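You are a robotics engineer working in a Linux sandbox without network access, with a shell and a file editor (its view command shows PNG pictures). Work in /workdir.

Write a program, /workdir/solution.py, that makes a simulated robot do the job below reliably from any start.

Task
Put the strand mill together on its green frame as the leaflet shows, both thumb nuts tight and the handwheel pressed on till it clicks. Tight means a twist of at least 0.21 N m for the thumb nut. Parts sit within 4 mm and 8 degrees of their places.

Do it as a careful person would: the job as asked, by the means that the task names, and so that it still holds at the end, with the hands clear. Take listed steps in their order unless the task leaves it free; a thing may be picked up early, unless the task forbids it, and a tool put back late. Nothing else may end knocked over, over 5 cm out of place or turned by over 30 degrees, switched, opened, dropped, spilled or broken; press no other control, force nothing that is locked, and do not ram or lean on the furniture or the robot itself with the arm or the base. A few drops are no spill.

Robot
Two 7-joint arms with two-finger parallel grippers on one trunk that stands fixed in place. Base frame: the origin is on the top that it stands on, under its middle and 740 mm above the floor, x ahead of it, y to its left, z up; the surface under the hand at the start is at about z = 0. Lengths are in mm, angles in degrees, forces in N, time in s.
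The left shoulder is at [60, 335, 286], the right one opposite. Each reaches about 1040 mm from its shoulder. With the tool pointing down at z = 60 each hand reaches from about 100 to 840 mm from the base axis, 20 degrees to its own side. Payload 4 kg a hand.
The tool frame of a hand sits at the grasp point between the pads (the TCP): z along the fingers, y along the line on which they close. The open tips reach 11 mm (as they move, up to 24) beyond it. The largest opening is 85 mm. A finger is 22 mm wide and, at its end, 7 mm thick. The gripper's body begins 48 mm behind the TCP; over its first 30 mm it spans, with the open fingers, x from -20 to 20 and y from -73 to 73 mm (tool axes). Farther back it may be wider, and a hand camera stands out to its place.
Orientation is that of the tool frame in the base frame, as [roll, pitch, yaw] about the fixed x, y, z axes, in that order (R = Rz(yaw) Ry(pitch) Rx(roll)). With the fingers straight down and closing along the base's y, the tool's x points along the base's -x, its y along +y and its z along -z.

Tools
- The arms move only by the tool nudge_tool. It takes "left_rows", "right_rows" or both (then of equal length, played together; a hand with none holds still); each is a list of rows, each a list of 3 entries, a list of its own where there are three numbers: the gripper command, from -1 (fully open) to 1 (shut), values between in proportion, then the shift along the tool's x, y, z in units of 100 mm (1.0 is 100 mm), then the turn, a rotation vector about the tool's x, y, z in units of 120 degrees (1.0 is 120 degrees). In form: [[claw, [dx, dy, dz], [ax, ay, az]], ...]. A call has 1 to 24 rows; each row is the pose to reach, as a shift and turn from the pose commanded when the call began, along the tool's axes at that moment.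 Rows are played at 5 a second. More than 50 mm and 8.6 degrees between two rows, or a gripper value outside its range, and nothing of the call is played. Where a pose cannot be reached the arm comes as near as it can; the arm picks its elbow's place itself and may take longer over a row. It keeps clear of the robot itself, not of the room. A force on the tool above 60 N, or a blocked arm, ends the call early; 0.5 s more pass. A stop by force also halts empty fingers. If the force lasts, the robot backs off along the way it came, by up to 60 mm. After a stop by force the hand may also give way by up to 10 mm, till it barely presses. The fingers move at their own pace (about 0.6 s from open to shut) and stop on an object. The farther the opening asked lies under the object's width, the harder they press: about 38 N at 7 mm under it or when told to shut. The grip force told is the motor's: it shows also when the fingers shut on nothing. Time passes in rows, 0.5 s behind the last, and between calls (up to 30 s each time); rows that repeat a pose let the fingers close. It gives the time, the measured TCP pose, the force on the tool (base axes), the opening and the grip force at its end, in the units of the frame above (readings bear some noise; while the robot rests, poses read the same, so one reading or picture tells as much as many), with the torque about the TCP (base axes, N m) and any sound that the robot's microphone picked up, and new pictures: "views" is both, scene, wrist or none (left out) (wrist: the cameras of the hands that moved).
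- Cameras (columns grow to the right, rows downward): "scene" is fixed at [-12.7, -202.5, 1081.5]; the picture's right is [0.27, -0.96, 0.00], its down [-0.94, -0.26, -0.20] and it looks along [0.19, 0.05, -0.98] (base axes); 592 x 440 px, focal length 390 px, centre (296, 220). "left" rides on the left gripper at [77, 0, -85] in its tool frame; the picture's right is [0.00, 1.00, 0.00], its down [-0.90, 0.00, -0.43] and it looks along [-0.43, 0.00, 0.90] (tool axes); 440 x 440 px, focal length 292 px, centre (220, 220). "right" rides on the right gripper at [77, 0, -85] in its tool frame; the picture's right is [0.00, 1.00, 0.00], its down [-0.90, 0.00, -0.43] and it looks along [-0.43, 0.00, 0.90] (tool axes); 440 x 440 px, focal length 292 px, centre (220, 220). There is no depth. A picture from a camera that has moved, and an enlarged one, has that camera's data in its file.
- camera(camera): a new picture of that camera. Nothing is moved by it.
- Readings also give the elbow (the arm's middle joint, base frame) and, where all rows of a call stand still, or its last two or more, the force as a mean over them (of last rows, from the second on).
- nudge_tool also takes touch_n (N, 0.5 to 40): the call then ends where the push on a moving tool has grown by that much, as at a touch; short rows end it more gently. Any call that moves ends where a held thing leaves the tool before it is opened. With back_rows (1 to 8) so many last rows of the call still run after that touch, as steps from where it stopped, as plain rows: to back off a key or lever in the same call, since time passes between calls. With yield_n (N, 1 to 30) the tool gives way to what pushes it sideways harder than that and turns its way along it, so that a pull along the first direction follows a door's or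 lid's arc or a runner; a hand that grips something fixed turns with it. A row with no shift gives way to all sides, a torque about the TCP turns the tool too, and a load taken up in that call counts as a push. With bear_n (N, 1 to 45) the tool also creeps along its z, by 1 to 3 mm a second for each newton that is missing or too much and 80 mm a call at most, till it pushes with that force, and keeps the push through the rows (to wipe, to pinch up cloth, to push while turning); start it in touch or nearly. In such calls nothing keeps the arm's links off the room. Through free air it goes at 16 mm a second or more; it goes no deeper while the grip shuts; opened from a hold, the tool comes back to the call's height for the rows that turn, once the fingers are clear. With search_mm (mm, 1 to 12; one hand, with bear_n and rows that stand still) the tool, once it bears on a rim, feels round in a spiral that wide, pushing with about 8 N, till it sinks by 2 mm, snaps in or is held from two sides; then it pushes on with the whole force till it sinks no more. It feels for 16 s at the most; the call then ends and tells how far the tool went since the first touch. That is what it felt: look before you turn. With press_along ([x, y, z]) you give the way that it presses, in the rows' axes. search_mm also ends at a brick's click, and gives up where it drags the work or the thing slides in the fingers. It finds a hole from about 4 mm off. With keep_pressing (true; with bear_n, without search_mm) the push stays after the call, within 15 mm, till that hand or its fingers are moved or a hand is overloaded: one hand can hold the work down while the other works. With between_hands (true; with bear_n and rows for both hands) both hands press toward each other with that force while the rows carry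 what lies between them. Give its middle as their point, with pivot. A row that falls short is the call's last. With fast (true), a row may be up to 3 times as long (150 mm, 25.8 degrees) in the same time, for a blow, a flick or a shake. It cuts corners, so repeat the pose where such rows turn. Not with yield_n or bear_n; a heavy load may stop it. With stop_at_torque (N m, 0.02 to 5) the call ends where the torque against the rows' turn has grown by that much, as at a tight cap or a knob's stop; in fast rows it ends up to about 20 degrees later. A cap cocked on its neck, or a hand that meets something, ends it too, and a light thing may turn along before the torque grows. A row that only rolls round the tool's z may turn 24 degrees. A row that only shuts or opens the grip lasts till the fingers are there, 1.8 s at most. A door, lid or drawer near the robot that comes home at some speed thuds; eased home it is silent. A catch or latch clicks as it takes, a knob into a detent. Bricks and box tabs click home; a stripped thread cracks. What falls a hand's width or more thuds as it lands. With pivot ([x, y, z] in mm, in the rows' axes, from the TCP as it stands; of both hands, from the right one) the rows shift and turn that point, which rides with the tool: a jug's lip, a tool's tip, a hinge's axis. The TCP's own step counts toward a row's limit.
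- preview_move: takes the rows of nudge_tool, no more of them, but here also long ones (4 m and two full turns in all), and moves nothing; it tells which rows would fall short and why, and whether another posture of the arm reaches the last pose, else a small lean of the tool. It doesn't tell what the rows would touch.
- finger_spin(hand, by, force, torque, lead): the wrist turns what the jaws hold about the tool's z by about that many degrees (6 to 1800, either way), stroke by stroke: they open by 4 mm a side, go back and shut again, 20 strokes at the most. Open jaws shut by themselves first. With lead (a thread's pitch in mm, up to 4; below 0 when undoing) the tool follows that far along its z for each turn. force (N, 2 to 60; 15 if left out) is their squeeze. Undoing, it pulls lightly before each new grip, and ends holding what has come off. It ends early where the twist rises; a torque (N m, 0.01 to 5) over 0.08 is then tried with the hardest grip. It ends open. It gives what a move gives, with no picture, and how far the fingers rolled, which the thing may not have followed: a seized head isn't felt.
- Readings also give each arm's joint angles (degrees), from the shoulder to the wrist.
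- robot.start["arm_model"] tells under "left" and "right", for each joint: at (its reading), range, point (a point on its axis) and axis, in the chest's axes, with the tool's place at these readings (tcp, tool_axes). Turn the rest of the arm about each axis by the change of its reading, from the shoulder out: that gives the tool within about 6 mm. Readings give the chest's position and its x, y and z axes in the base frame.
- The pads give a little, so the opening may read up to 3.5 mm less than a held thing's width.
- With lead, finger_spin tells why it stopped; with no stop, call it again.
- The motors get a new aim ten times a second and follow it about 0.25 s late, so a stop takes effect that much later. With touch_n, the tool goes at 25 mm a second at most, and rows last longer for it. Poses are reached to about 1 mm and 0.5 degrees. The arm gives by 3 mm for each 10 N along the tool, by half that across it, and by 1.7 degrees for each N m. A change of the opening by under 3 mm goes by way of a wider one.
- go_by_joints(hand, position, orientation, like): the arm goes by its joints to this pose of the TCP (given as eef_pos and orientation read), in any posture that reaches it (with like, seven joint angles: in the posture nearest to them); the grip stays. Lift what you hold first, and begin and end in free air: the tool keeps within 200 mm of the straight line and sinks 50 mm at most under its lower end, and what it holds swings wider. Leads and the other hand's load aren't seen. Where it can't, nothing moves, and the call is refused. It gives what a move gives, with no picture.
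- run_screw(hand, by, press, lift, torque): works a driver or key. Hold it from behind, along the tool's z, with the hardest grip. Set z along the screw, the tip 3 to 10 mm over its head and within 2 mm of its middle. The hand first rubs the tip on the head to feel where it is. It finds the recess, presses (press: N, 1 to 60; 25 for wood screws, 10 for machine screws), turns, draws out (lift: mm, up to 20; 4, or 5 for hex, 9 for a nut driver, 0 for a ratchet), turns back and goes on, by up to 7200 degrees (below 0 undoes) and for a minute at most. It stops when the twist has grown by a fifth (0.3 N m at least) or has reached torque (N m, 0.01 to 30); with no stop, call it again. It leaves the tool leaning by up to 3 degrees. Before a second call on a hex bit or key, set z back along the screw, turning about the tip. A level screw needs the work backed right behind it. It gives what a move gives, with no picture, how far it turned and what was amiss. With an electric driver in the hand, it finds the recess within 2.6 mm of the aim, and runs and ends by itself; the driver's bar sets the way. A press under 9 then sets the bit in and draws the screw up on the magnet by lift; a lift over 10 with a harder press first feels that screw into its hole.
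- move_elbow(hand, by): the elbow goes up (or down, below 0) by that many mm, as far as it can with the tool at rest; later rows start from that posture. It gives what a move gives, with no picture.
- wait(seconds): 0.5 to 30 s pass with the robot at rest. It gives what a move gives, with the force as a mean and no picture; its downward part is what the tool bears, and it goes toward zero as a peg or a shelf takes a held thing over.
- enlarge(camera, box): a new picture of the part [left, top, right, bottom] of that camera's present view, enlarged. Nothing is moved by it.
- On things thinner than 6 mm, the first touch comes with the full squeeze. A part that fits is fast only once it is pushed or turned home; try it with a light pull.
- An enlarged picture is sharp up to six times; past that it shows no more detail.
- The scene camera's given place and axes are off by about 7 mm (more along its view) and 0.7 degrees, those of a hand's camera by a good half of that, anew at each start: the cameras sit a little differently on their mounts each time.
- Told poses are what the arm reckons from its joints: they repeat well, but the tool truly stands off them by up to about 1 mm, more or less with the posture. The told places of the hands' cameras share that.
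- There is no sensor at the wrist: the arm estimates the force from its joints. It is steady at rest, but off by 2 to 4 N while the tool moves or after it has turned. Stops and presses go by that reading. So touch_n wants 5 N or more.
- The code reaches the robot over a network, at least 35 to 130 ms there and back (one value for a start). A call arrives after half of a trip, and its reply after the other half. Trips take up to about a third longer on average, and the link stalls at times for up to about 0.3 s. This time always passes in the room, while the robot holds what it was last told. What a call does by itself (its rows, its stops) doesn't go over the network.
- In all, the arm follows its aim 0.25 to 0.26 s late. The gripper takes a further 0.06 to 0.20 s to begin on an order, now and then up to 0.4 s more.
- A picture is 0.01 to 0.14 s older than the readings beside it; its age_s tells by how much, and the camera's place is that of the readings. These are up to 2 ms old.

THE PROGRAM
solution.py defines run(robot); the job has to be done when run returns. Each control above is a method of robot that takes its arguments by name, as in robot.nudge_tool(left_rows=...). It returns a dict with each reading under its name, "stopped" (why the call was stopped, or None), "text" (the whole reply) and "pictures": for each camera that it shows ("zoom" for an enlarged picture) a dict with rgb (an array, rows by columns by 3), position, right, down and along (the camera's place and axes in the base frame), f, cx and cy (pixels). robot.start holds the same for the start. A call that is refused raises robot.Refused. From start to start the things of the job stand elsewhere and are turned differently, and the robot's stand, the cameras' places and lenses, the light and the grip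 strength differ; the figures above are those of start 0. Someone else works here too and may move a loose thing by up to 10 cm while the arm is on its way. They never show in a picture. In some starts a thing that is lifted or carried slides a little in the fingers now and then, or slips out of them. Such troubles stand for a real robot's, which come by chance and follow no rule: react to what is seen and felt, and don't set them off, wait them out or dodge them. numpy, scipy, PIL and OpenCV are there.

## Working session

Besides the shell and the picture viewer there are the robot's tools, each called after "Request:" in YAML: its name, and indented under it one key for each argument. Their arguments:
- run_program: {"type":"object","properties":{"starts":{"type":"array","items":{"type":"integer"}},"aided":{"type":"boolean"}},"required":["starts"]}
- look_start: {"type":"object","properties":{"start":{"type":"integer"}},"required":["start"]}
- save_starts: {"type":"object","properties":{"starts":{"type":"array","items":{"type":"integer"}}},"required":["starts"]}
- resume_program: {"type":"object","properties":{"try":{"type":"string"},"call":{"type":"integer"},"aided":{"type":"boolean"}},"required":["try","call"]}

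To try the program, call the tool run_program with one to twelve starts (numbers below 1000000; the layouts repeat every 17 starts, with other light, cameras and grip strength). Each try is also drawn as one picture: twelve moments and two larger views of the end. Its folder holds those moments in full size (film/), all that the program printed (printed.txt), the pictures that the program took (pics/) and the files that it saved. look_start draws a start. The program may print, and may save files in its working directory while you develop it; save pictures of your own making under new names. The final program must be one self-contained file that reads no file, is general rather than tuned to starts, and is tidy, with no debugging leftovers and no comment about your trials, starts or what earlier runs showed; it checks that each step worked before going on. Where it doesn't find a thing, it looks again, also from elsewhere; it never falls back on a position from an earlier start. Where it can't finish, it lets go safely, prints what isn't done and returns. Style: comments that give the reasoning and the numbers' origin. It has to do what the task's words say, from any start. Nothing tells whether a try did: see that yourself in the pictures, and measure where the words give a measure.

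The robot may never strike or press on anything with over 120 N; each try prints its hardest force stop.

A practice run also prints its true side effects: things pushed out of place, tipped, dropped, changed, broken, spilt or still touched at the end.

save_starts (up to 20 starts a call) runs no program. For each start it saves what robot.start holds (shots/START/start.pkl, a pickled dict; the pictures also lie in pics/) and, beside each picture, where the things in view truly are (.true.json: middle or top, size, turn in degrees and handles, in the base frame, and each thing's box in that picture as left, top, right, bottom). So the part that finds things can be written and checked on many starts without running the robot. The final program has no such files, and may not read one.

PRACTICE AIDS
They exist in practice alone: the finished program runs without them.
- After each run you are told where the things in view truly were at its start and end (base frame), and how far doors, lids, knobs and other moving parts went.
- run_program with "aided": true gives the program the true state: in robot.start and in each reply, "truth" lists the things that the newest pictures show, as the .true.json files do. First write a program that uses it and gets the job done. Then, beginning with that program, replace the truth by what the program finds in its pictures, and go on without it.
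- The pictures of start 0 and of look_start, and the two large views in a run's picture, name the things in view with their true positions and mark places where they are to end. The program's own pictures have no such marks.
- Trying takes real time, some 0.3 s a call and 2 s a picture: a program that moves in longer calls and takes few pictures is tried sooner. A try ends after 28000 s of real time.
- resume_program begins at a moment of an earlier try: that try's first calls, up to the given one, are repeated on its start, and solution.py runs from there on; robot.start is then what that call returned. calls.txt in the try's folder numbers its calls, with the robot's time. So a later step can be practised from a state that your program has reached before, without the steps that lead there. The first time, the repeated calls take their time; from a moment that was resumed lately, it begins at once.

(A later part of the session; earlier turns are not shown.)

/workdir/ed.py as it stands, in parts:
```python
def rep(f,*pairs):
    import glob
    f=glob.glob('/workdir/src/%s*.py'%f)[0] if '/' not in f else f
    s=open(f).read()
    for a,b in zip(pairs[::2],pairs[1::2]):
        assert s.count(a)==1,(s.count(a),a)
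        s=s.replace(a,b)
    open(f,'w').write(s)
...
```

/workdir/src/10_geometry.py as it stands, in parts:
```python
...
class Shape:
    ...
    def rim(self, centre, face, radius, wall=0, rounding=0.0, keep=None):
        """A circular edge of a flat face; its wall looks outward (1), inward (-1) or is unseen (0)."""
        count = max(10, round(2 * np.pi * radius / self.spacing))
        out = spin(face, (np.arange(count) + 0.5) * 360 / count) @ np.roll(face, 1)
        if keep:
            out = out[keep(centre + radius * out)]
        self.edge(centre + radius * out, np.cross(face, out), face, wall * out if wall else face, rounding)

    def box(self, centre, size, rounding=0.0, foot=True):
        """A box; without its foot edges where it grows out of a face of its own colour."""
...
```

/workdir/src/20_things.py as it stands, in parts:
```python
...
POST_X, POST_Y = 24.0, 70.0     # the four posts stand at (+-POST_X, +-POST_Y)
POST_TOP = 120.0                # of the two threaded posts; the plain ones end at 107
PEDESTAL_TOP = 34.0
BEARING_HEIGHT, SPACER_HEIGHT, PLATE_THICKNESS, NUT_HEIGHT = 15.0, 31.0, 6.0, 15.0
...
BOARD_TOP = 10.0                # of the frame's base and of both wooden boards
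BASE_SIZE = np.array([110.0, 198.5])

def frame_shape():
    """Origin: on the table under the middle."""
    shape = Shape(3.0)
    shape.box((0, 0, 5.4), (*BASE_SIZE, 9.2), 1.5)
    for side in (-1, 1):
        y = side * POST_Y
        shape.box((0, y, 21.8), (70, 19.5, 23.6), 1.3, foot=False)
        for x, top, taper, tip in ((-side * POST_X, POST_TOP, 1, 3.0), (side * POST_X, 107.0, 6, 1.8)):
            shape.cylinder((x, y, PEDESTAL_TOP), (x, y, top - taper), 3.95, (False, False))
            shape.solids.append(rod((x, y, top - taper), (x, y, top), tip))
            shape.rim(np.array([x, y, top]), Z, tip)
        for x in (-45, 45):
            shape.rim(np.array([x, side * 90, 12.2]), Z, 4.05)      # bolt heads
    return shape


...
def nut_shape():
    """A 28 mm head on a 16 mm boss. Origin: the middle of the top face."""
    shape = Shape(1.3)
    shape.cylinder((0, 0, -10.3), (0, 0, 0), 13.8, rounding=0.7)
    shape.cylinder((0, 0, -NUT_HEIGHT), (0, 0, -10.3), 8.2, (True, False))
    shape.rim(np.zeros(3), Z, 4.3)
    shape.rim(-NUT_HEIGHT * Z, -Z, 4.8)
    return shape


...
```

```bash
cd /workdir && cat src/70_job.py; cat dev/main.py; cat build.py
```

```text
# ---------------------------------------------------------------------------
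# The job.
# ---------------------------------------------------------------------------

LIGHT_TOUCH = 7.0   # N; the force reading wanders by up to 4 N while the tool moves
FIRM_TOUCH = 12.0   # N; more than a part needs to slide down its posts
# A nut is tight from 0.21 N m on. The wrist misjudges a twist by about 0.1 N m, so the last turn goes on till
# the pads are about to slip, which is still too little to strip the thread.
SNUG, TIGHT = 0.30, 0.45
TRIES = 10          # setbacks allowed in one step


def unless(stopped):
    if stopped:
        raise Trouble(stopped)


class Fitter:
    def __init__(self, robot):
        self.bench = Bench(robot)
        self.seats = leaflet_steps()

    # -- one step -----------------------------------------------------------

    def complete(self, seat):
        """Keep at one step of the leaflet till its part is seen in place."""
        for _ in range(TRIES):
            try:
                self.free_hands()
                for _ in range(6):
                    if not seat.part:
                        self.advance(seat)
                if seat.part:
                    self.finish(seat)
                    print(f"done: {seat.name}")
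                    return
            except Trouble as trouble:
                print(f"{seat.name}: {trouble}")
                trace("TROUBLE", str(trouble))
        raise Trouble(f"the {seat.name} could not be fitted")

    def advance(self, seat):
        """Carry one part: into the seat if that can be done, else out of the way or to where it is easier to take."""
        bench = self.bench
        bench.find_parts()
        loose = [part for part in bench.lying() if not part.fitted]
        parts = [part for part in loose if part.kind is seat.kind]
        if not parts:
            raise Trouble(f"no {seat.kind.name} is to be seen")
        place = (bench.frame @ seat.place)[:3, 3]
        part = min(parts, key=lambda part: (round(seat.kind.tip_over(part.pose, seat.place) / 90), not self.in_the_way(part),
                                            np.linalg.norm(part.centre - place)))
        stray = next((other for other in loose if other is not part and self.in_the_way(other)), None)
        bench.inspect(stray or part)
        planner = Planner(bench, stray or part)
        if stray:
            own = [later for later in self.seats if later.kind is stray.kind and not later.part]
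            seat = min(own, key=lambda later: stray.kind.tip_over(stray.pose, later.place))
        elif plan := planner.carry(part.pose, seat.ways(bench.frame), seat.lean):
            self.take(plan)
            self.install(plan, seat)
            return
        plan = planner.stopover(seat)
        if not plan:
            raise Trouble(f"no grip reaches the {planner.kind.name}")
        self.take(plan)
        self.set_down(plan.arm, plan.way)
        del plan.part.tried[-2:]

    def in_the_way(self, part):
        """Whether a part lies on the frame's base, where the growing mill would shut it in."""
        zone = Solid((*BASE_SIZE / 2, 200), self.bench.frame)
        return Obstacles([zone]).clearance(apply(part.pose, part.kind.skin)) < 0

    def finish(self, seat):
        """Tighten the seat's part if it is a nut, and see that it sits in its place."""
        bench, part = self.bench, seat.part
        try:
            if part.kind is NUT:
                self.tighten(part, bench.frame @ seat.place)
            if not any(self.sits(part, arm) for arm in bench.close_ups(part, 3)):
                part.lose(part.centre)
                raise Trouble(f"the {part.kind.name} does not sit in its place")
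        finally:
            seat.part = part if part.fitted else None
        seat.done = True

    def sits(self, part, arm):
        """Whether this hand's camera sees a fitted part within the 4 mm and 8 degrees that the task allows."""
        kind, others = part.kind, self.bench.mill(part)
        view = arm.look(part.centre, 2 * kind.radius + 30)
        pose = fit(kind.shape, part.pose, [view], 3, (2, 2, 2, 2, 2, 2), others=others)
        trace("confirm", kind.name, inverse(part.pose) @ pose, share_seen(kind.shape, pose, view, others), view=view, found=(kind, pose), others=others)
        return share_seen(kind.shape, pose, view, others) > kind.sure - 0.1 and np.less(gap(pose, part.pose), (4, 8)).all()

    # -- taking and setting down --------------------------------------------

    def go_to(self, arm, tools):
        """Travel to the first of these tool poses, in a posture that also serves for the rest."""
        posture = self.bench.posture_for(arm, tools, self.bench.obstacles(arm))
        if not posture:
            raise Trouble(f"the {arm.name} arm does not reach")
        self.bench.travel(arm, posture[1])

    def take(self, plan):
        arm, part, grip = plan.arm, plan.part, plan.grip
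        kind, others = part.kind, self.bench.mill(part)
        part.tried += [(arm, part.pose @ grip.tool), (arm, plan.way[-1] @ grip.tool)]
        arm.open_to(plan.opening)
        self.go_to(arm, [backed_off(part.pose @ grip.tool, HOVER), part.pose @ grip.tool])
        # The last look is from just over the part, so that it cannot be moved unnoticed.
        for height in (HOVER - 10, 45):
            unless(arm.slide(backed_off(part.pose @ grip.tool, height), 15))
            view = arm.look(part.centre, 2 * kind.radius + 30)
            pose = fit(kind.shape, part.pose, [view], 2.5, (2, 2, 0.7, 0.5, 0.5, 2), others=others)
            trace("approach", height, pose, share_seen(kind.shape, pose, view, others), view=view, found=(kind, pose), others=others)
            if share_seen(kind.shape, pose, view, others) < 0.5 or gap(pose, part.pose)[0] > 4:
                raise Trouble(f"the {kind.name} is not seen where it lay")
            part.pose = pose
        tool = part.pose @ grip.tool
        if arm.slide(tool, 4, touch_n=LIGHT_TOUCH) and gap(arm.pose, tool)[0] > 2:
            raise Trouble(f"a finger met something beside the {kind.name}")
        arm.open_to(0)
        trace("shut", arm.width, grip.width, arm.pose, tool, arm.read("wrist_force"))
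        # The pads give by up to 3.5 mm.
        if not grip.width - 4.5 < arm.width < grip.width + 2:
            arm.open_to(plan.opening)
            raise Trouble(f"the fingers did not close squarely on the {kind.name}")
        arm.held, arm.hold, arm.pinch = part, inverse(grip.tool), arm.width
        unless(arm.slide(backed_off(tool, 25), 5, touch_n=2 * FIRM_TOUCH) or arm.slide(backed_off(tool, HOVER)))
        self.check_hold(arm)

    def check_hold(self, arm):
        """Measure how the part now sits in the fingers: the pads leave it free to slide and swivel between them."""
        kind = arm.held.kind
        if not arm.is_holding():
            raise Trouble(f"the {kind.name} has slipped out of the fingers")
        view = arm.look(apply(arm.pose @ arm.hold, kind.middle), 2 * kind.radius + 40)
        fits = [fit(kind.shape, arm.pose @ turn(Y, swivel) @ arm.hold, [view], reach, (4, 0.7, 4, 1, 6, 1), arm.pose[:3, :3])
                for swivel, reach in ((0, 1.5), (0, 4), (0, 8), (-12, 6), (12, 6), (-25, 6), (25, 6))]
        # The less a fit departs from the last hold, the more it is believed.
        best = max(fits, key=lambda pose: share_seen(kind.shape, pose, view) - sum(gap(pose, arm.pose @ arm.hold)) / 200)
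        trace("hold", inverse(arm.pose) @ best @ inverse(arm.hold), [share_seen(kind.shape, pose, view) for pose in [best] + fits], arm.width, view=view, found=(kind, best))
        if share_seen(kind.shape, best, view) < 0.5:
            raise Trouble(f"the {kind.name} has shifted in the fingers")
        arm.hold = inverse(arm.pose) @ best
        return view

    def set_down(self, arm, way):
        """Lower the held part onto the table till it touches, let go and rise."""
        self.go_to(arm, [step @ inverse(arm.hold) for step in way])
        unless(arm.slide(shift(z=45) @ way[-1] @ inverse(arm.hold)))
        with contextlib.suppress(Trouble):      # a part that cannot be made out is set down by touch alone
            self.check_hold(arm)
        tool = way[-1] @ inverse(arm.hold)
        if not arm.slide(shift(z=5) @ tool, 4, touch_n=LIGHT_TOUCH):
            arm.slide(shift(z=-3) @ tool, 1, touch_n=LIGHT_TOUCH)
        trace("set down", arm.pose, tool, arm.read("wrist_force"))
        part, as_planned = arm.held, arm.is_holding() and gap(arm.pose, tool)[0] < 5
        self.let_go(arm, way[-1])
        if not as_planned:
            part.lose(part.centre)
        unless(arm.slide(backed_off(arm.aim, 40), 12))
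        arm.withdraw()

    @staticmethod
    def let_go(arm, pose):
        arm.open_to(arm.pinch + 2 + 2 * RELEASE_GAP)
        arm.held.pose, arm.held = pose, None

    def free_hands(self):
        """After a setback, get both hands empty and back up in free air."""
        for arm in self.bench.arms:
            if arm.held:
                arm.open_to(0)      # gives fingers that have lost their part the time to shut
                if not arm.is_holding():
                    arm.held.lose(arm.pose[:3, 3])
                    arm.held = None
            arm.withdraw()
            if arm.held:
                way = Planner(self.bench, arm.held).way_aside(arm)
                self.set_down(arm, way or [shift(z=HOVER) @ arm.held.pose, arm.held.pose])

    # -- fitting ------------------------------------------------------------

    def sight(self, arm, way):
        """The tool poses for a way into the mill, corrected by where this hand sees the frame from here.

        The held part is measured from the same place, so the errors of arm and camera cancel.
        """
        bench = self.bench
        views = [self.check_hold(arm), arm.look()]
        others = [solid for part in bench.lying() for solid in part.solids()] + arm.held.kind.shape.at(arm.pose @ arm.hold)
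        frame = fit(FRAME, bench.frame, views, 4, (1.5, 1.5, 1.5, 0.2, 0.2, 0.3), others=others)
        trace("sight", inverse(bench.frame) @ frame, share_seen(FRAME, frame, views[1], others), view=views[1], found=(FRAME, frame), others=others)
        # The obstacles are grown by 1.5 mm, which a part that has slid may use up.
        if not hand_fits(bench.obstacles(arm), [way[-1] @ inverse(arm.hold)], arm.pinch, -2.0):
            raise Trouble(f"the {arm.held.kind.name} has slid too far in the fingers")
        return [frame @ inverse(bench.frame) @ step @ inverse(arm.hold) for step in way]

    def install(self, plan, seat):
        arm, part, way = plan.arm, plan.part, plan.way
        if part.kind is NUT:        # it only slips over the plain end of its post
            way = [way[0], shift(z=THREAD_LENGTH) @ way[-1]]
        self.go_to(arm, [step @ inverse(arm.hold) for step in way])
        (self.press_on if part.kind is WHEEL else self.lower_in)(arm, way)
        self.let_go(arm, way[-1])
        part.fitted, seat.part = True, part
        if part.kind is WHEEL:
            unless(arm.slide(pose_of((way[1] - way[2])[:3, 3]) @ arm.aim, 5))
        if part.kind is not NUT:
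            unless(arm.slide(backed_off(arm.aim, arm.hover[2] + 25 - arm.aim[2, 3]), 12))
        if part.kind is WHEEL and not arm.has_clicked():
            part.fitted, seat.part = False, None
            raise Trouble("the handwheel has come loose again")

    def feel_in(self, arm, home, along):
        """Move the held part in till the tool is home, feeling round for the hole wherever it bears on a rim.

        The holes have under 1 mm of play, less than the arm can be aimed. Tells whether it got there.
        """
        def left():
            return (home[:3, 3] - arm.pose[:3, 3]) @ along

        arm.slide(pose_of(3 * along) @ home, 2.5, touch_n=LIGHT_TOUCH)
        for _ in range(3):
            before = left()
            trace("felt", inverse(self.bench.frame) @ arm.pose @ arm.hold, before, arm.read("wrist_force"))
            if before < 2.5 or not arm.is_holding():
                break
            arm.push(along, 10, 2, search_mm=4)
            if left() > before - 2:
                break
        if left() >= 2.5 or not arm.is_holding():
            # The tool also stops short if the part has slid out of the fingers a little.
            place = home @ arm.hold
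            self.check_hold(arm)
            home = place @ inverse(arm.hold)
        return left() < 2.5

    def lower_in(self, arm, way):
        """Lower the held part over the posts, or between them, till it sits."""
        for _ in range(3):
            over, home = self.sight(arm, way)
            unless(arm.slide(shift(z=-4) @ over, 5))
            try:
                if self.feel_in(arm, home, -Z):
                    return
            except Trouble:
                if not arm.is_holding():
                    return      # let slip on the way down, it has most likely fallen into place; that is checked next
            unless(arm.slide(shift(z=over[2, 3] - arm.aim[2, 3]) @ arm.aim, 5, touch_n=2 * FIRM_TOUCH))
        raise Trouble(f"the {arm.held.kind.name} does not go down")

    def press_on(self, arm, way):
        """Bring the held wheel down beside the roller's stub, feel its bore onto it and push till it clicks."""
        along = self.bench.frame[:3, 1]
        for _ in range(3):
            over, beside, home = self.sight(arm, way)
            place = home @ arm.hold
            unless(arm.slide(beside, 5, touch_n=FIRM_TOUCH))
            self.check_hold(arm)
            home = place @ inverse(arm.hold)
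            unless(arm.slide(pose_of(-18 * along) @ home, 3))
            arm.heard = ""
            with contextlib.suppress(Trouble):
                if self.feel_in(arm, home, along) and not arm.has_clicked():
                    arm.push(along, 20)
            if arm.has_clicked():
                return
            unless(arm.slide(pose_of((beside - arm.aim)[:3, 3] @ along * along) @ arm.aim, 3, touch_n=2 * FIRM_TOUCH)
                   or arm.slide(over, 12))
        raise Trouble("the handwheel does not click")

    def tighten(self, nut, place):
        """Run a nut that has been set on its post down the thread and tighten it."""
        arm = self.hand_round(nut)
        # Six turns take it down. The strokes leave the hand a little askew, so it is set straight every other turn.
        for _ in range(7):
            tight = arm.twirl(800, SNUG)
            self.square_up(arm, nut)
            if tight and nut.pose[2, 3] < place[2, 3] + THREAD_LENGTH / 2 + 1:
                arm.twirl(40, TIGHT)
                nut.pose = place
                unless(arm.slide(shift(z=55) @ arm.aim, 12))
                return
            if tight:
                arm.twirl(-400, None)       # it binds before it is down: start the thread anew
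                self.square_up(arm, nut)
        raise Trouble("the nut does not come tight")

    def hand_round(self, nut):
        """Have a hand's open fingers round a nut on its post. Gives that arm."""
        bench = self.bench
        arm = min(bench.arms, key=lambda arm: gap(arm.pose, nut.pose)[0])
        if gap(arm.pose, nut.pose)[0] > 70:
            for arm in bench.handiest(nut.centre):
                if bench.view_from(arm, [pose_of(nut.centre + 65 * Z, pointing_down(yaw)) for yaw in range(0, 360, 45)]):
                    break
            else:
                raise Trouble("no hand reaches the nut")
        self.square_up(arm, nut)
        return arm

    def square_up(self, arm, nut):
        """Find a nut on its post and bring the open fingers upright round it."""
        arm.open_to(42)
        view = arm.look(nut.centre, 70)
        guesses = [fit(NUT.shape, shift(z=-drop) @ nut.pose, [view], 2, (1, 1, 3, 0.2, 0.2, 0.2)) for drop in (0, -2, 2, 4)]
        nut.pose = max(guesses, key=lambda guess: share_seen(NUT.shape, guess, view))
        trace("nut", inverse(self.bench.frame) @ nut.pose, inverse(nut.pose) @ arm.pose, share_seen(NUT.shape, nut.pose, view), view=view, found=(NUT, nut.pose))
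        if share_seen(NUT.shape, nut.pose, view) < 0.6:
            nut.lose(nut.centre)
            raise Trouble("the nut is not on its post")
        # The fingertips end 3 mm over the plate when the nut is down.
        unless(arm.slide(pose_of(nut.pose[:3, 3] + (tip_reach(28) - 12) * Z, axes_along(-Z, arm.aim[:3, 0])), 8))



class _Pickler(pickle.Pickler):
    def persistent_id(self, o):
        if isinstance(o, Kind): return ("kind", o.name)
        if o is TRACE.get("robot"): return ("robot", 0)
        if isinstance(o, type) and globals().get(o.__name__) is o and o.__name__ != "Rotation": return ("class", o.__name__)
        return None


class _Unpickler(pickle.Unpickler):
    def persistent_load(self, p):
        return {k.name: k for k in KINDS}[p[1]] if p[0] == "kind" else TRACE["robot"] if p[0] == "robot" else globals()[p[1]]


class _Counted:
    def __init__(self, robot):
        self._r, self.n, self.start, self.Refused = robot, 0, robot.start, robot.Refused

    def __getattr__(self, name):
        def call(**k):
            self.n += 1
            r = getattr(self._r, name)(**k)
            if r.get("stopped") or r.get("heard") or name == "finger_spin":
                trace("call", self.n, name, (r["stopped"] or "").split("; the comm")[0], [l for l in r["text"].split("\n") if not l.startswith(("left", "right", "chest", "clock", "stopped"))])
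            return r
        return call


def _save(fitter, name):
    fitter.bench.arms[0].readings.pop("pictures", None)
    with open(name, "wb") as f:
        _Pickler(f).dump(fitter)


def run(robot):
    TRACE["file"] = open("trace.txt", "w")
    TRACE["robot"] = robot = _Counted(robot)
    if RESUME:
        import base64, io, zlib
        fitter = _Unpickler(io.BytesIO(zlib.decompress(base64.b64decode(RESUME[1])))).load()
        robot.n = RESUME[0]
        for a in fitter.bench.arms: a.__dict__.setdefault("heard", ""); a.__dict__.setdefault("hover", a.aim[:3, 3])
        for a in fitter.bench.parts: a.__dict__.setdefault("tried", []); a.__dict__.setdefault("trail", None)
        for a, new in zip(fitter.seats, leaflet_steps()):
            new.part, new.done = a.part, a.__dict__.get("done", bool(a.part)); a.__dict__ = new.__dict__
    else:
        fitter = Fitter(robot)
        fitter.bench.survey()
    _free = Fitter.free_hands
    def free_hands(self):
        _save(self, "state_%d.pkl" % robot.n)
        trace("try", robot.n)
        _free(self)
    Fitter.free_hands = free_hands
    try:
        for seat in fitter.seats:
            if not seat.done:
                trace("STEP", seat.name, robot.n, fitter.bench.arms[0].readings["clock"])
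                _save(fitter, "state_%d.pkl" % robot.n)
                fitter.complete(seat)
    except Trouble as trouble:
        _save(fitter, "state_%d.pkl" % robot.n)
        trace("GIVE UP", robot.n, str(trouble))
        print("GIVE UP", trouble)
    fitter.free_hands()
    for arm in fitter.bench.arms:
        fitter.bench.park(arm)
    trace("END", robot.n, fitter.bench.arms[0].readings["clock"], [seat.name for seat in fitter.seats if not seat.done])
import sys,glob,base64,zlib
# build.py [main] [run call]
main=sys.argv[1] if len(sys.argv)>1 else 'main'
s=''.join(open(f).read() for f in sorted(glob.glob('/workdir/src/*.py')))
r=None
if len(sys.argv)>3:
    r=(int(sys.argv[3]),base64.b64encode(zlib.compress(open('/workdir/runs/%s/state_%s.pkl'%(sys.argv[2],sys.argv[3]),'rb').read())).decode())
open('/workdir/solution.py','w').write(s+'RESUME = %r\n'%(r,)+open('/workdir/dev/%s.py'%main).read())
```

```bash
cd /workdir && cat dev/tools.py; cat ed.py; cat tr.sh; cat show.py; cat mkexp.py; ls runs | tail -30; ls runs/024_start7; nproc; free -g
```

```text
import glob,pickle,sys,time,json
import numpy as np,cv2
np.set_printoptions(precision=2,suppress=True,linewidth=180)
for _f in sorted(glob.glob('/workdir/src/*.py')): exec(compile(open(_f).read(),_f,'exec'))
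def draw(view,items,scale=1,others=()):
    im=cv2.resize(np.ascontiguousarray(view.rgb[:,:,::-1]),None,fx=scale,fy=scale,interpolation=cv2.INTER_CUBIC)
    for shape,pose in items:
        P,a,off,st=match_edges(shape,pose,view,1.0,others)
        for p,o,s in zip((view.project(P)+.5)*scale-.5,off,st):
            cv2.circle(im,tuple(int(round(v*16)) for v in p),12,(255,255,0) if s>0 and abs(o)<.6 else (255,0,255),-1,cv2.LINE_AA,4)
    return im
def sheet(ims,cols,out='/workdir/tmp/m.png',labels=None):
    h=max(i.shape[0] for i in ims);w=max(i.shape[1] for i in ims)
    M=np.zeros(((len(ims)+cols-1)//cols*h,cols*w,3),np.uint8)
    for k,i in enumerate(ims):
        i=np.ascontiguousarray(i)
        if labels: cv2.putText(i,str(labels[k]),(3,12),0,0.4,(0,0,0),3);cv2.putText(i,str(labels[k]),(3,12),0,0.4,(0,255,255),1)
        M[k//cols*h:k//cols*h+i.shape[0],k%cols*w:k%cols*w+i.shape[1]]=i
    cv2.imwrite(out,M)
def pp(T): return '%s %s'%(T[:3,3].round(2),Rotation.from_matrix(T[:3,:3]).as_euler('xyz',degrees=True).round(2))
def dim_jac(make,dims,pose,view,P,A):
    from scipy.spatial import cKDTree
    eye=apply(inverse(pose),view.eye)
    p0=apply(pose,make(**dims).outline(eye)[0]);idx=cKDTree(p0).query(P)[1];J=[]
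    for k in dims:
        for e in (1e-3,-1e-3):
            p1=apply(pose,make(**dict(dims,**{k:dims[k]+e})).outline(eye)[0])
            if len(p1)==len(p0): break
        J.append(((p1-p0)[idx]*A).sum(1)/e)
    return np.array(J).T.reshape(len(P),len(dims))
def measure(make,dims,poses,views,mounts,reaches,free_mount=True,slack=(.5,.1)):
    # views: (view, hand, pose index)
    n=len(views);nd=len(dims);o_m=6*len(poses);o_d=o_m+12;o_v=o_d+nd;N=o_v+6*n
    sl=[np.zeros(6) for v in views]
    for reach in reaches:
        H=np.eye(N)*1e-3;g=np.zeros(N);rms=[]
        for i,(v,h,k) in enumerate(views):
            v.pose=nudged(v.told@mounts[h],sl[i])
            P,A,off,st=match_edges(make(**dims),poses[k],v,reach)
            w=edge_weights(off,st,reach)/.3**2/3
            J=np.zeros((len(P),N));J[:,6*k:6*k+6]=levers(P,A,poses[k][:3,3]);c=-levers(P,A,v.eye)
            m=o_m+6*(h=='right');R=v.pose[:3,:3]
            if free_mount: J[:,m:m+6]=np.hstack([c[:,:3]@R,c[:,3:]@R])
            J[:,o_v+6*i:o_v+6*i+6]=c
            if reach<=2.5 and nd: J[:,o_d:o_v]=dim_jac(make,dims,poses[k],v,P,A)
            H+=J.T@(J*w[:,None]);g+=J.T@(w*off);rms.append(np.median(abs(off[st>0])))
            pr=1/np.repeat([slack[0],np.radians(slack[1])],3)**2;s=slice(o_v+6*i,o_v+6*i+6)
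            H[s,s]+=np.diag(pr);g[s]-=pr*sl[i]
        x=np.linalg.solve(H,g)
        poses=[nudged(p,x[6*k:6*k+6]) for k,p in enumerate(poses)]
        for j,h in enumerate(('left','right')): mounts[h]=mounts[h]@nudged(np.eye(4),x[o_m+6*j:o_m+6*j+6])
        dims={k:dims[k]+x[o_d+j] for j,k in enumerate(dims)}
        for i in range(n): sl[i]+=x[o_v+6*i:o_v+6*i+6]
    print('res',np.array(rms));print({k:round(float(v),2) for k,v in dims.items()})
    for p in poses: print(pp(p))
    return dims,poses,mounts,np.array(sl)*[1,1,1,57.3,57.3,57.3]
def mk(cls,d):
    o=cls.__new__(cls);o.__dict__.update(d);return o
def load_views(run):
    out={}
    with open('/workdir/runs/%s/views.pkl'%run,'rb') as f:
        while True:
            try: d=pickle.load(f)
            except EOFError: break
            v=mk(View,d['view']);v.rgb=cv2.imdecode(v.rgb,1);v.smooth=cv2.GaussianBlur(v.rgb.astype(np.float32),(0,0),0.9)
            v.covers=[mk(Solid,s) for s in v.covers];d['view']=v
            d['others']=[mk(Solid,s) for s in d.get('others',[])]
            out[d['n']]=d
    return out
SHAPES={k.name:k.shape for k in KINDS};SHAPES['frame']=FRAME
KIND={k.name:k for k in KINDS}
def show(run,ns,cols=3,scale=1,marks=True):
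    V=load_views(run) if isinstance(run,str) else run
    sheet([draw(V[n]['view'],[(SHAPES[V[n]['found'][0]],V[n]['found'][1])] if V[n]['found'] and marks else [],scale,V[n]['others']) for n in ns],cols,labels=['%d %s'%(n,V[n]['what']) for n in ns])
RESUME=None
exec(open('/workdir/dev/main.py').read())
class Fake:
    class Refused(Exception): pass
    def set(s,arm,q):
        T=arm.chain.forward(q)[2][0];n=arm.name
        return {n+'_eef_pos':T[:3,3],n+'_orientation':Rotation.from_matrix(T[:3,:3]).as_euler('xyz',degrees=True),n+'_joint angles':q,'stopped':None,'text':''}
    def go_by_joints(s,hand,like,**k): return s.set(s.arms[hand],np.array(like))
def load_state(run,n=None):
    fs=sorted(glob.glob('/workdir/runs/%s/state_*.pkl'%run),key=lambda f:int(f.split('_')[-1][:-4]))
    TRACE['robot']=Fake()
    F=_Unpickler(open(fs[0] if n is None else fs[-1] if n==-1 else '/workdir/runs/%s/state_%d.pkl'%(run,n),'rb')).load()
    TRACE['robot'].arms={a.name:a for a in F.bench.arms}
    return F
def pic_view(f):
    d=json.load(open(f[:-4]+'.json'));d['rgb']=cv2.imread(f)[:,:,::-1].copy()
    told=pose_of(d['position'],Rotation.from_matrix(np.column_stack([d['right'],d['down'],d['along']])).as_matrix())
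    tool=told@inverse(CAMERA)
    return View(d,told,np.eye(4),[s.at(tool) for s in hand_solids(85) if s.pose[2,3]>-85])
def calib_views(run):
    fs=sorted(glob.glob('/workdir/runs/%s/pics/*.png'%run));z=[i for i,f in enumerate(fs) if 'zoom' in f]
    n=next(k for k in range(1,len(z)) if z[k]!=z[k-1]+1)
    return [pic_view(fs[i]) for i in z[:n]]
def rep(f,*pairs):
    import glob
    f=glob.glob('/workdir/src/%s*.py'%f)[0] if '/' not in f else f
    s=open(f).read()
    for a,b in zip(pairs[::2],pairs[1::2]):
        assert s.count(a)==1,(s.count(a),a)
        s=s.replace(a,b)
    open(f,'w').write(s)
def cut(f,a,b,new):
    import glob
    f=glob.glob('/workdir/src/%s*.py'%f)[0] if '/' not in f else f
    s=open(f).read();assert s.count(a)==1,(s.count(a),a)
    i=s.index(a);j=s.index(b,i+1) if b else len(s)
    open(f,'w').write(s[:i]+new+s[j:])
#!/bin/bash
# tr.sh runsuffix [grep pattern] [tail n]
d=$(ls -d /workdir/runs/*$1 | tail -1)
grep -E "${2:-.}" $d/trace.txt | sed 's/brass bearing block/B/g;s/black spacer block/S/g;s/ (cpu [0-9]*)//;s/the force on the tool changed by as much as was asked/touch/;s/-0\.0 /0 /g;s/ 0\.0 / 0 /g' | cut -c1-${4:-220} | tail -n ${3:-200}
import sys
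exec(open('/workdir/dev/tools.py').read())
run=sorted(glob.glob('/workdir/runs/*'+sys.argv[1]))[-1].split('/')[-1]
show(run,[int(n) for n in sys.argv[4:]],int(sys.argv[2]),abs(float(sys.argv[3])),float(sys.argv[3])>0)
import sys,subprocess
# mkexp.py expfile run call : run() resumes the state and calls experiment(fitter, robot)
s=open('/workdir/dev/main.py').read()
s=s[:s.index('    try:\n        for seat')]+'    experiment(fitter, robot)\n    _save(fitter, "state_%d.pkl" % robot.n)\n    trace("END", robot.n)\n\n'+open(sys.argv[1]).read()
open('/workdir/dev/_exp.py','w').write(s)
subprocess.run(['python3','/workdir/build.py','_exp']+sys.argv[2:])
003_start4
004_start4
005_start4
006_start10
006_start13
006_start6
006_start9
007_start10
008_start4
009_start4
010_start4
011_start4
012_start4
013_start4
014_start4
015_start4
016_start4
017_start4
018_start4
019_start4
020_start4
021_start4
022_start4
023_start4
024_start0
024_start1
024_start2
024_start3
024_start5
024_start7
calls.txt
film
film.png
pics
printed.txt
solution.py
state_112.pkl
state_128.pkl
state_135.pkl
state_154.pkl
state_159.pkl
state_178.pkl
state_197.pkl
state_217.pkl
state_237.pkl
state_256.pkl
state_93.pkl
trace.txt
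views.pkl
2
               total        used        free      shared  buff/cache   available
Mem:               3           0           3           0           0           3
Swap:              0           0           0
```

View /workdir/start0/pics/000_scene.png

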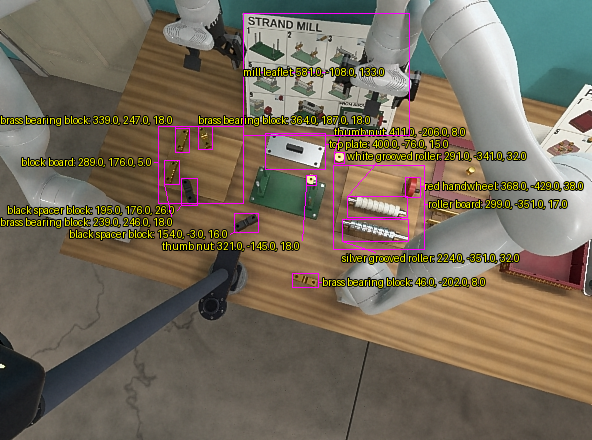

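```bash
cd /workdir && for s in 0 7; do echo == $s; ./tr.sh 024_start$s 'STEP|TROUBLE|call|plan|hold|inspected|GIVE|END' 45 200; done
```

```text
== 0
STEP left lower bearing block 76 169.90
inspected <320.6 -144.6 25.0 | 0 0 -174.0> 9.10
plan thumb nut [left <0 0 11.5 | 180.0 0 30.0> 28.00 46.00] 0.54 13608
plan thumb nut [left <0.0 0 11.5 | 180.0 0 -90.0> 28.00 46.00] 0.00 3240
hold <0.4 -0.5 -0.4 | 0.5 -0.5 -0.1> [0.98 0.98 0.98 0.98 0.95 0.97 0.41 0.97] 27.70 #21
hold <-0.2 0 0.1 | 0.4 0.1 0.1> [0.99 0.99 0.99 0.98 0.99 0.98 0.39 0.99] 27.70 #22
call 100 nudge_tool stopped in row 9 (left hand): touch []
inspected <364.6 187.3 17.5 | 0 0 -141.9> 9.40
plan B [left <0 0 19.0 | 180.0 0 180.0> 18.00 36.00] 0.00 864
hold <0.1 -0.7 0.5 | 0 -0.2 -0.3> [0.99 0.98 0.99 0.98 0.62 0.98 0.51 0.44] 17.90 #27
hold <0.1 0 0.3 | -0.1 -0.5 -0.2> [0.99 0.98 0.98 0.99 0.62 0.71 0.60 0.53] 17.90 #28
STEP right lower bearing block 131 301.90
inspected <47.6 -202.4 7.5 | 0 0 -92.9> -1.60
plan B [left <0 0 19.0 | 180.0 0 180.0> 18.00 36.00] 2.48 864
hold <0.7 -0.6 1.0 | 0.1 -0.4 -0.2> [0.95 0.95 0.95 0.95 0.53 0.92 0.49 0.41] 17.90 #35
hold <-0.1 0 0.3 | 0.1 0 -0.0> [1.00 1.00 0.92 0.97 0.48 0.63 0.50 0.45] 17.90 #36
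call 154 nudge_tool stopped in row 15 (left hand): touch []
STEP silver roller 158 350.10
inspected <224.6 -341.2 31.7 | 0 0.0 0.8> 16.70
plan silver roller [left <0.0 0 12.4 | 180.0 0 -90.0> 30.00 48.00] 0.00 510
hold <0.7 -0.7 0.3 | -0.1 0.3 -0.3> [0.88 0.88 0.88 0.88 0.45 0.50 0.45 0.50] 29.60 #43
hold <0.0 0 0 | 0 0 0.1> [0.93 0.93 0.93 0.93 0.51 0.50 0.42 0.36] 29.60 #44
STEP left spacer block 190 411.80
inspected <154.1 -3.3 15.5 | -180.0 0 -45.5> 0.21
plan S [left <0.0 0 -26.0 | 0 0.0 0.0> 18.00 36.00] 2.67 864
hold <0 -0.7 0 | -0.1 -0.2 -0.3> [0.99 0.99 0.99 0.99 0.99 0.98 0.40 0.35] 17.90 #51
hold <0 0 0 | 0.1 0 0.0> [0.99 0.99 0.99 0.99 0.98 0.99 0.52 0.32] 17.90 #52
STEP right spacer block 217 465.50
inspected <195.3 175.9 25.5 | 0 0 -145.7> 9.69
plan S [right <0 0 26.0 | 180.0 0 180.0> 18.00 36.00] 2.67 864
call 237 nudge_tool stopped in row 3 (right hand): the held thing left the tool []
TROUBLE stopped in row 3 (right hand): the held thing left the tool; the commanded pose is now the measured one
TROUBLE the S no longer lies where it did
TROUBLE the S no longer lies where it did
TROUBLE the S no longer lies where it did
TROUBLE the S no longer lies where it did
TROUBLE the S no longer lies where it did
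TROUBLE the S no longer lies where it did
TROUBLE the S no longer lies where it did
TROUBLE the S no longer lies where it did
TROUBLE the S no longer lies where it did
GIVE UP 336 the right spacer block could not be fitted
END 339 712.00 [right spacer block white roller left upper bearing block right upper bearing block top plate left thumb nut right thumb nut handwheel]
== 7
inspected <280.1 -107.2 7.7 | -173.1 0 25.2> 5.99
plan thumb nut None inf 0
plan thumb nut None inf 0
plan thumb nut None inf 0
plan thumb nut None inf 0
plan thumb nut None inf 0
plan thumb nut None inf 0
plan thumb nut None inf 0
plan thumb nut None inf 0
plan thumb nut None inf 72
plan thumb nut None inf 72
plan thumb nut None inf 72
plan thumb nut None inf 72
plan thumb nut None inf 72
plan thumb nut None inf 72
plan thumb nut None inf 72
plan thumb nut None inf 72
TROUBLE no grip reaches the thumb nut
TROUBLE the thumb nut no longer lies where it did
inspected <281.4 -110.0 5.9 | -174.4 0 165.6> 4.59
plan thumb nut None inf 0
plan thumb nut None inf 0
plan thumb nut None inf 0
plan thumb nut None inf 0
plan thumb nut None inf 0
plan thumb nut None inf 0
plan thumb nut None inf 0
plan thumb nut None inf 0
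plan thumb nut None inf 288
plan thumb nut None inf 288
plan thumb nut None inf 288
plan thumb nut None inf 288
plan thumb nut None inf 288
plan thumb nut None inf 288
plan thumb nut None inf 288
plan thumb nut None inf 288
TROUBLE no grip reaches the thumb nut
TROUBLE the thumb nut no longer lies where it did
TROUBLE the thumb nut no longer lies where it did
TROUBLE the thumb nut no longer lies where it did
TROUBLE the thumb nut no longer lies where it did
TROUBLE the thumb nut no longer lies where it did
TROUBLE the thumb nut no longer lies where it did
GIVE UP 256 the left lower bearing block could not be fitted
END 259 561.70 [left lower bearing block right lower bearing block silver roller left spacer block right spacer block white roller left upper bearing block right upper bearing block top plate left thu
```

```bash
cd /workdir && for s in 1 5; do echo == $s; ./tr.sh 024_start$s 'STEP|TROUBLE|left the tool|GIVE|END' 60 200; done; tail -5 runs/024_start1/printed.txt
```

```text
== 1
STEP left lower bearing block 106 231.50
STEP right lower bearing block 160 345.80
TROUBLE the B has slipped out of the fingers
call 179 nudge_tool stopped in row 2 (right hand): the held thing left the tool []
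STEP silver roller 233 486.40
STEP left spacer block 262 537.50
STEP right spacer block 291 597.40
STEP white roller 346 717.00
STEP left upper bearing block 377 767.70
STEP right upper bearing block 403 815.90
STEP top plate 429 869.60
STEP left thumb nut 459 933.60
TROUBLE the thumb nut is not seen where it lay
STEP right thumb nut 519 1223.30
STEP handwheel 565 1483.20
END 599 1556.60 []
== 5
STEP left lower bearing block 87 201.60
STEP right lower bearing block 154 372.30
STEP silver roller 181 446.20
STEP left spacer block 208 492.50
TROUBLE the S does not go down
TROUBLE the S does not go down
STEP right spacer block 349 845.90
STEP white roller 377 905.10
STEP left upper bearing block 407 959.00
STEP right upper bearing block 438 1022.50
STEP top plate 468 1088.60
STEP left thumb nut 498 1140.20
STEP right thumb nut 542 1394.80
STEP handwheel 589 1674.80
TROUBLE go_by_joints was refused: it found no way there; nothing moved
TROUBLE go_by_joints was refused: it found no way there; nothing moved
TROUBLE go_by_joints was refused: it found no way there; nothing moved
TROUBLE go_by_joints was refused: it found no way there; nothing moved
TROUBLE go_by_joints was refused: it found no way there; nothing moved
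TROUBLE go_by_joints was refused: it found no way there; nothing moved
TROUBLE go_by_joints was refused: it found no way there; nothing moved
TROUBLE go_by_joints was refused: it found no way there; nothing moved
TROUBLE go_by_joints was refused: it found no way there; nothing moved
TROUBLE go_by_joints was refused: it found no way there; nothing moved
GIVE UP 630 the handwheel could not be fitted
done: top plate
left thumb nut: the thumb nut is not seen where it lay
done: left thumb nut
done: right thumb nut
done: handwheel
```

```bash
cd /workdir && cp -r src src_024 && python3 - <<'E'
from ed import *
rep('20',
 'POST_TOP = 120.0                # of the two threaded posts; the plain ones end at 107',
 'POST_TOP = 120.4                # of the two threaded posts; the plain ones are 13 mm shorter',
 'BASE_SIZE = np.array([110.0, 198.5])','BASE_SIZE = np.array([109.3, 198.8])',
 'shape.box((0, y, 21.8), (70, 19.5, 23.6), 1.3, foot=False)','shape.box((0, y, 21.85), (69.7, 19.3, 23.7), 1.3, foot=False)',
 '(side * POST_X, 107.0, 6, 1.8)','(side * POST_X, POST_TOP - 13, 6, 1.8)',
 '(x, y, top - taper), 3.95,','(x, y, top - taper), 3.9,',
 'side * 90, 12.2]','side * 90, 12.6]',
 '(0, 0, 0), 13.8, rounding=0.7)','(0, 0, 0), 13.7, rounding=0.7)',
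 '(0, 0, -10.3), 8.2, (True, False))','(0, 0, -10.3), 7.95, (True, False))',
 'shape.rim(-NUT_HEIGHT * Z, -Z, 4.8)','shape.rim(-NUT_HEIGHT * Z, -Z, 5.3)')
E
grep -n -B6 -A4 "left the tool" runs/024_start7/trace.txt | cut -c1-200 | head -40; sed -n 100,114p runs/024_start7/calls.txt | cut -c1-200; echo; sed -n 170,181p runs/024_start1/calls.txt | cut -c1-160; echo; sed -n 232,239p runs/024_start0/calls.txt | cut -c1-160; ./tr.sh 024_start5 'plan hand|inspected' 2
```

```text
37-plan thumb nut [left <-0.0 -0.0 11.5 | -180.0 0.0 -150.0> 28.00 46.00] 0.06 13608 (cpu 48)
38-plan thumb nut [left <-0.0 0.0 11.5 | 180.0 0.0 -70.0> 28.00 46.00] 0.00 3240 (cpu 49)
39-approach 90.00 <289.0 -71.6 24.6 | -0.1 0.1 -116.3> 1.00 #24 (cpu 49)
40-approach 45 <289.3 -71.4 24.4 | -0.0 0.0 -116.3> 1.00 #25 (cpu 49)
41-shut 27.50 28.00 <289.5 -71.8 36.0 | 179.9 -0.4 93.7> <289.3 -71.4 36.0 | -180.0 -0.0 93.7> [0.30 -0.10 1.10] (cpu 49)
42-hold <0.5 -0.3 -0.9 | -0.5 -0.3 -0.0> [1.00 1.00 1.00 1.00 1.00 1.00 0.50 0.80] 27.50 #26 (cpu 50)
43:call 112 go_by_joints stopped (left hand): the held thing left the tool [] (cpu 50)
44:TROUBLE stopped (left hand): the held thing left the tool; the commanded pose is now the measured one (cpu 50)
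45-try 112 (cpu 50)
46-search [312.49 -172.34 10.00] [19.09 34.40] [thumb nut] None #27 (cpu 51)
47-search [286.60 -143.79 10.00] [28.63 11.46] [thumb nut] None #28 (cpu 52)
48-search [281.70 -112.31 10.00] [30.52 32.45] [thumb nut] None #29 (cpu 52)
100 232.2 s nudge_tool
101 233.7 s go_by_joints
102 248.1 s go_by_joints
103 248.9 s nudge_tool
104 249.0 s enlarge
105 250.6 s nudge_tool
106 250.7 s enlarge
107 253.8 s nudge_tool
108 255.2 s nudge_tool
109 256.8 s nudge_tool
110 257.9 s nudge_tool
111 258.0 s enlarge
112 260.7 s go_by_joints
113 261.7 s nudge_tool
114 265.0 s go_by_joints

170 375.0 s go_by_joints
171 375.8 s nudge_tool
172 375.8 s enlarge
173 377.2 s nudge_tool
174 377.3 s enlarge
175 380.4 s nudge_tool
176 381.7 s nudge_tool
177 383.2 s nudge_tool
178 384.6 s nudge_tool
179 385.5 s nudge_tool
180 389.8 s go_by_joints
181 389.8 s camera

232 498.5 s nudge_tool
233 498.6 s enlarge
234 501.6 s nudge_tool
235 503.0 s nudge_tool
236 504.5 s nudge_tool
237 505.7 s nudge_tool
238 506.6 s nudge_tool
239 508.0 s nudge_tool
inspected <338.2 -314.3 37.7 | 0 0.0 -3.5> 10.07
plan handwheel [left <-2.7 -5.9 10.2 | -164.8 9.7 -87.4> 56.00 74.00] 4.46 7090
```

```bash
cd /workdir && for s in 0 1 2 3 5 7; do echo == $s; grep -E "^hold" runs/024_start$s/trace.txt | awk -F'[<>|]' '{split($2,a," "); split($3,b," "); if (a[1]^2+a[3]^2>2.5 || b[2]^2>2) print}' | cut -c1-150; done; tail -1 runs/024_start*/trace.txt | cut -c1-60,200-
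```

```text
== 0
== 1
hold <-0.1 0.0 -0.2 | 0.2 1.6 -0.0> [1.00 0.99 0.99 0.99 0.99 0.99 0.37 1.00] 66.00 #96 (cpu 108)
hold <-0.3 0.0 -0.3 | -0.0 1.6 0.0> [0.98 0.98 0.98 0.98 0.98 0.98 0.37 0.45] 66.00 #104 (cpu 112)
hold <1.4 0.0 0.2 | -0.5 -5.3 -0.0> [1.00 1.00 1.00 1.00 0.99 1.00 0.47 0.38] 27.20 #122 (cpu 121)
hold <-1.2 -0.2 -0.4 | -0.4 2.4 -0.1> [0.94 0.91 0.94 0.94 0.91 0.92 0.35 0.92] 56.00 #146 (cpu 130)
== 2
== 3
hold <-1.5 0.4 0.2 | 0.2 2.3 -0.1> [0.95 0.94 0.95 0.95 0.91 0.95 0.35 0.51] 55.50 #133 (cpu 123)
== 5
hold <-0.1 -0.3 0.6 | 0.0 -1.6 -0.7> [0.99 0.99 0.96 0.96 0.44 0.50 0.51 0.40] 18.00 #34 (cpu 59)
hold <-0.3 -0.1 0.1 | -0.0 1.6 -0.1> [0.99 0.99 0.99 0.99 0.97 0.99 0.57 0.99] 66.00 #121 (cpu 108)
hold <-1.0 -0.3 -0.6 | -0.1 2.0 -0.2> [0.94 0.85 0.94 0.94 0.87 0.94 0.33 0.48] 55.50 #160 (cpu 130)
== 7tail: option used in invalid context -- 1
```

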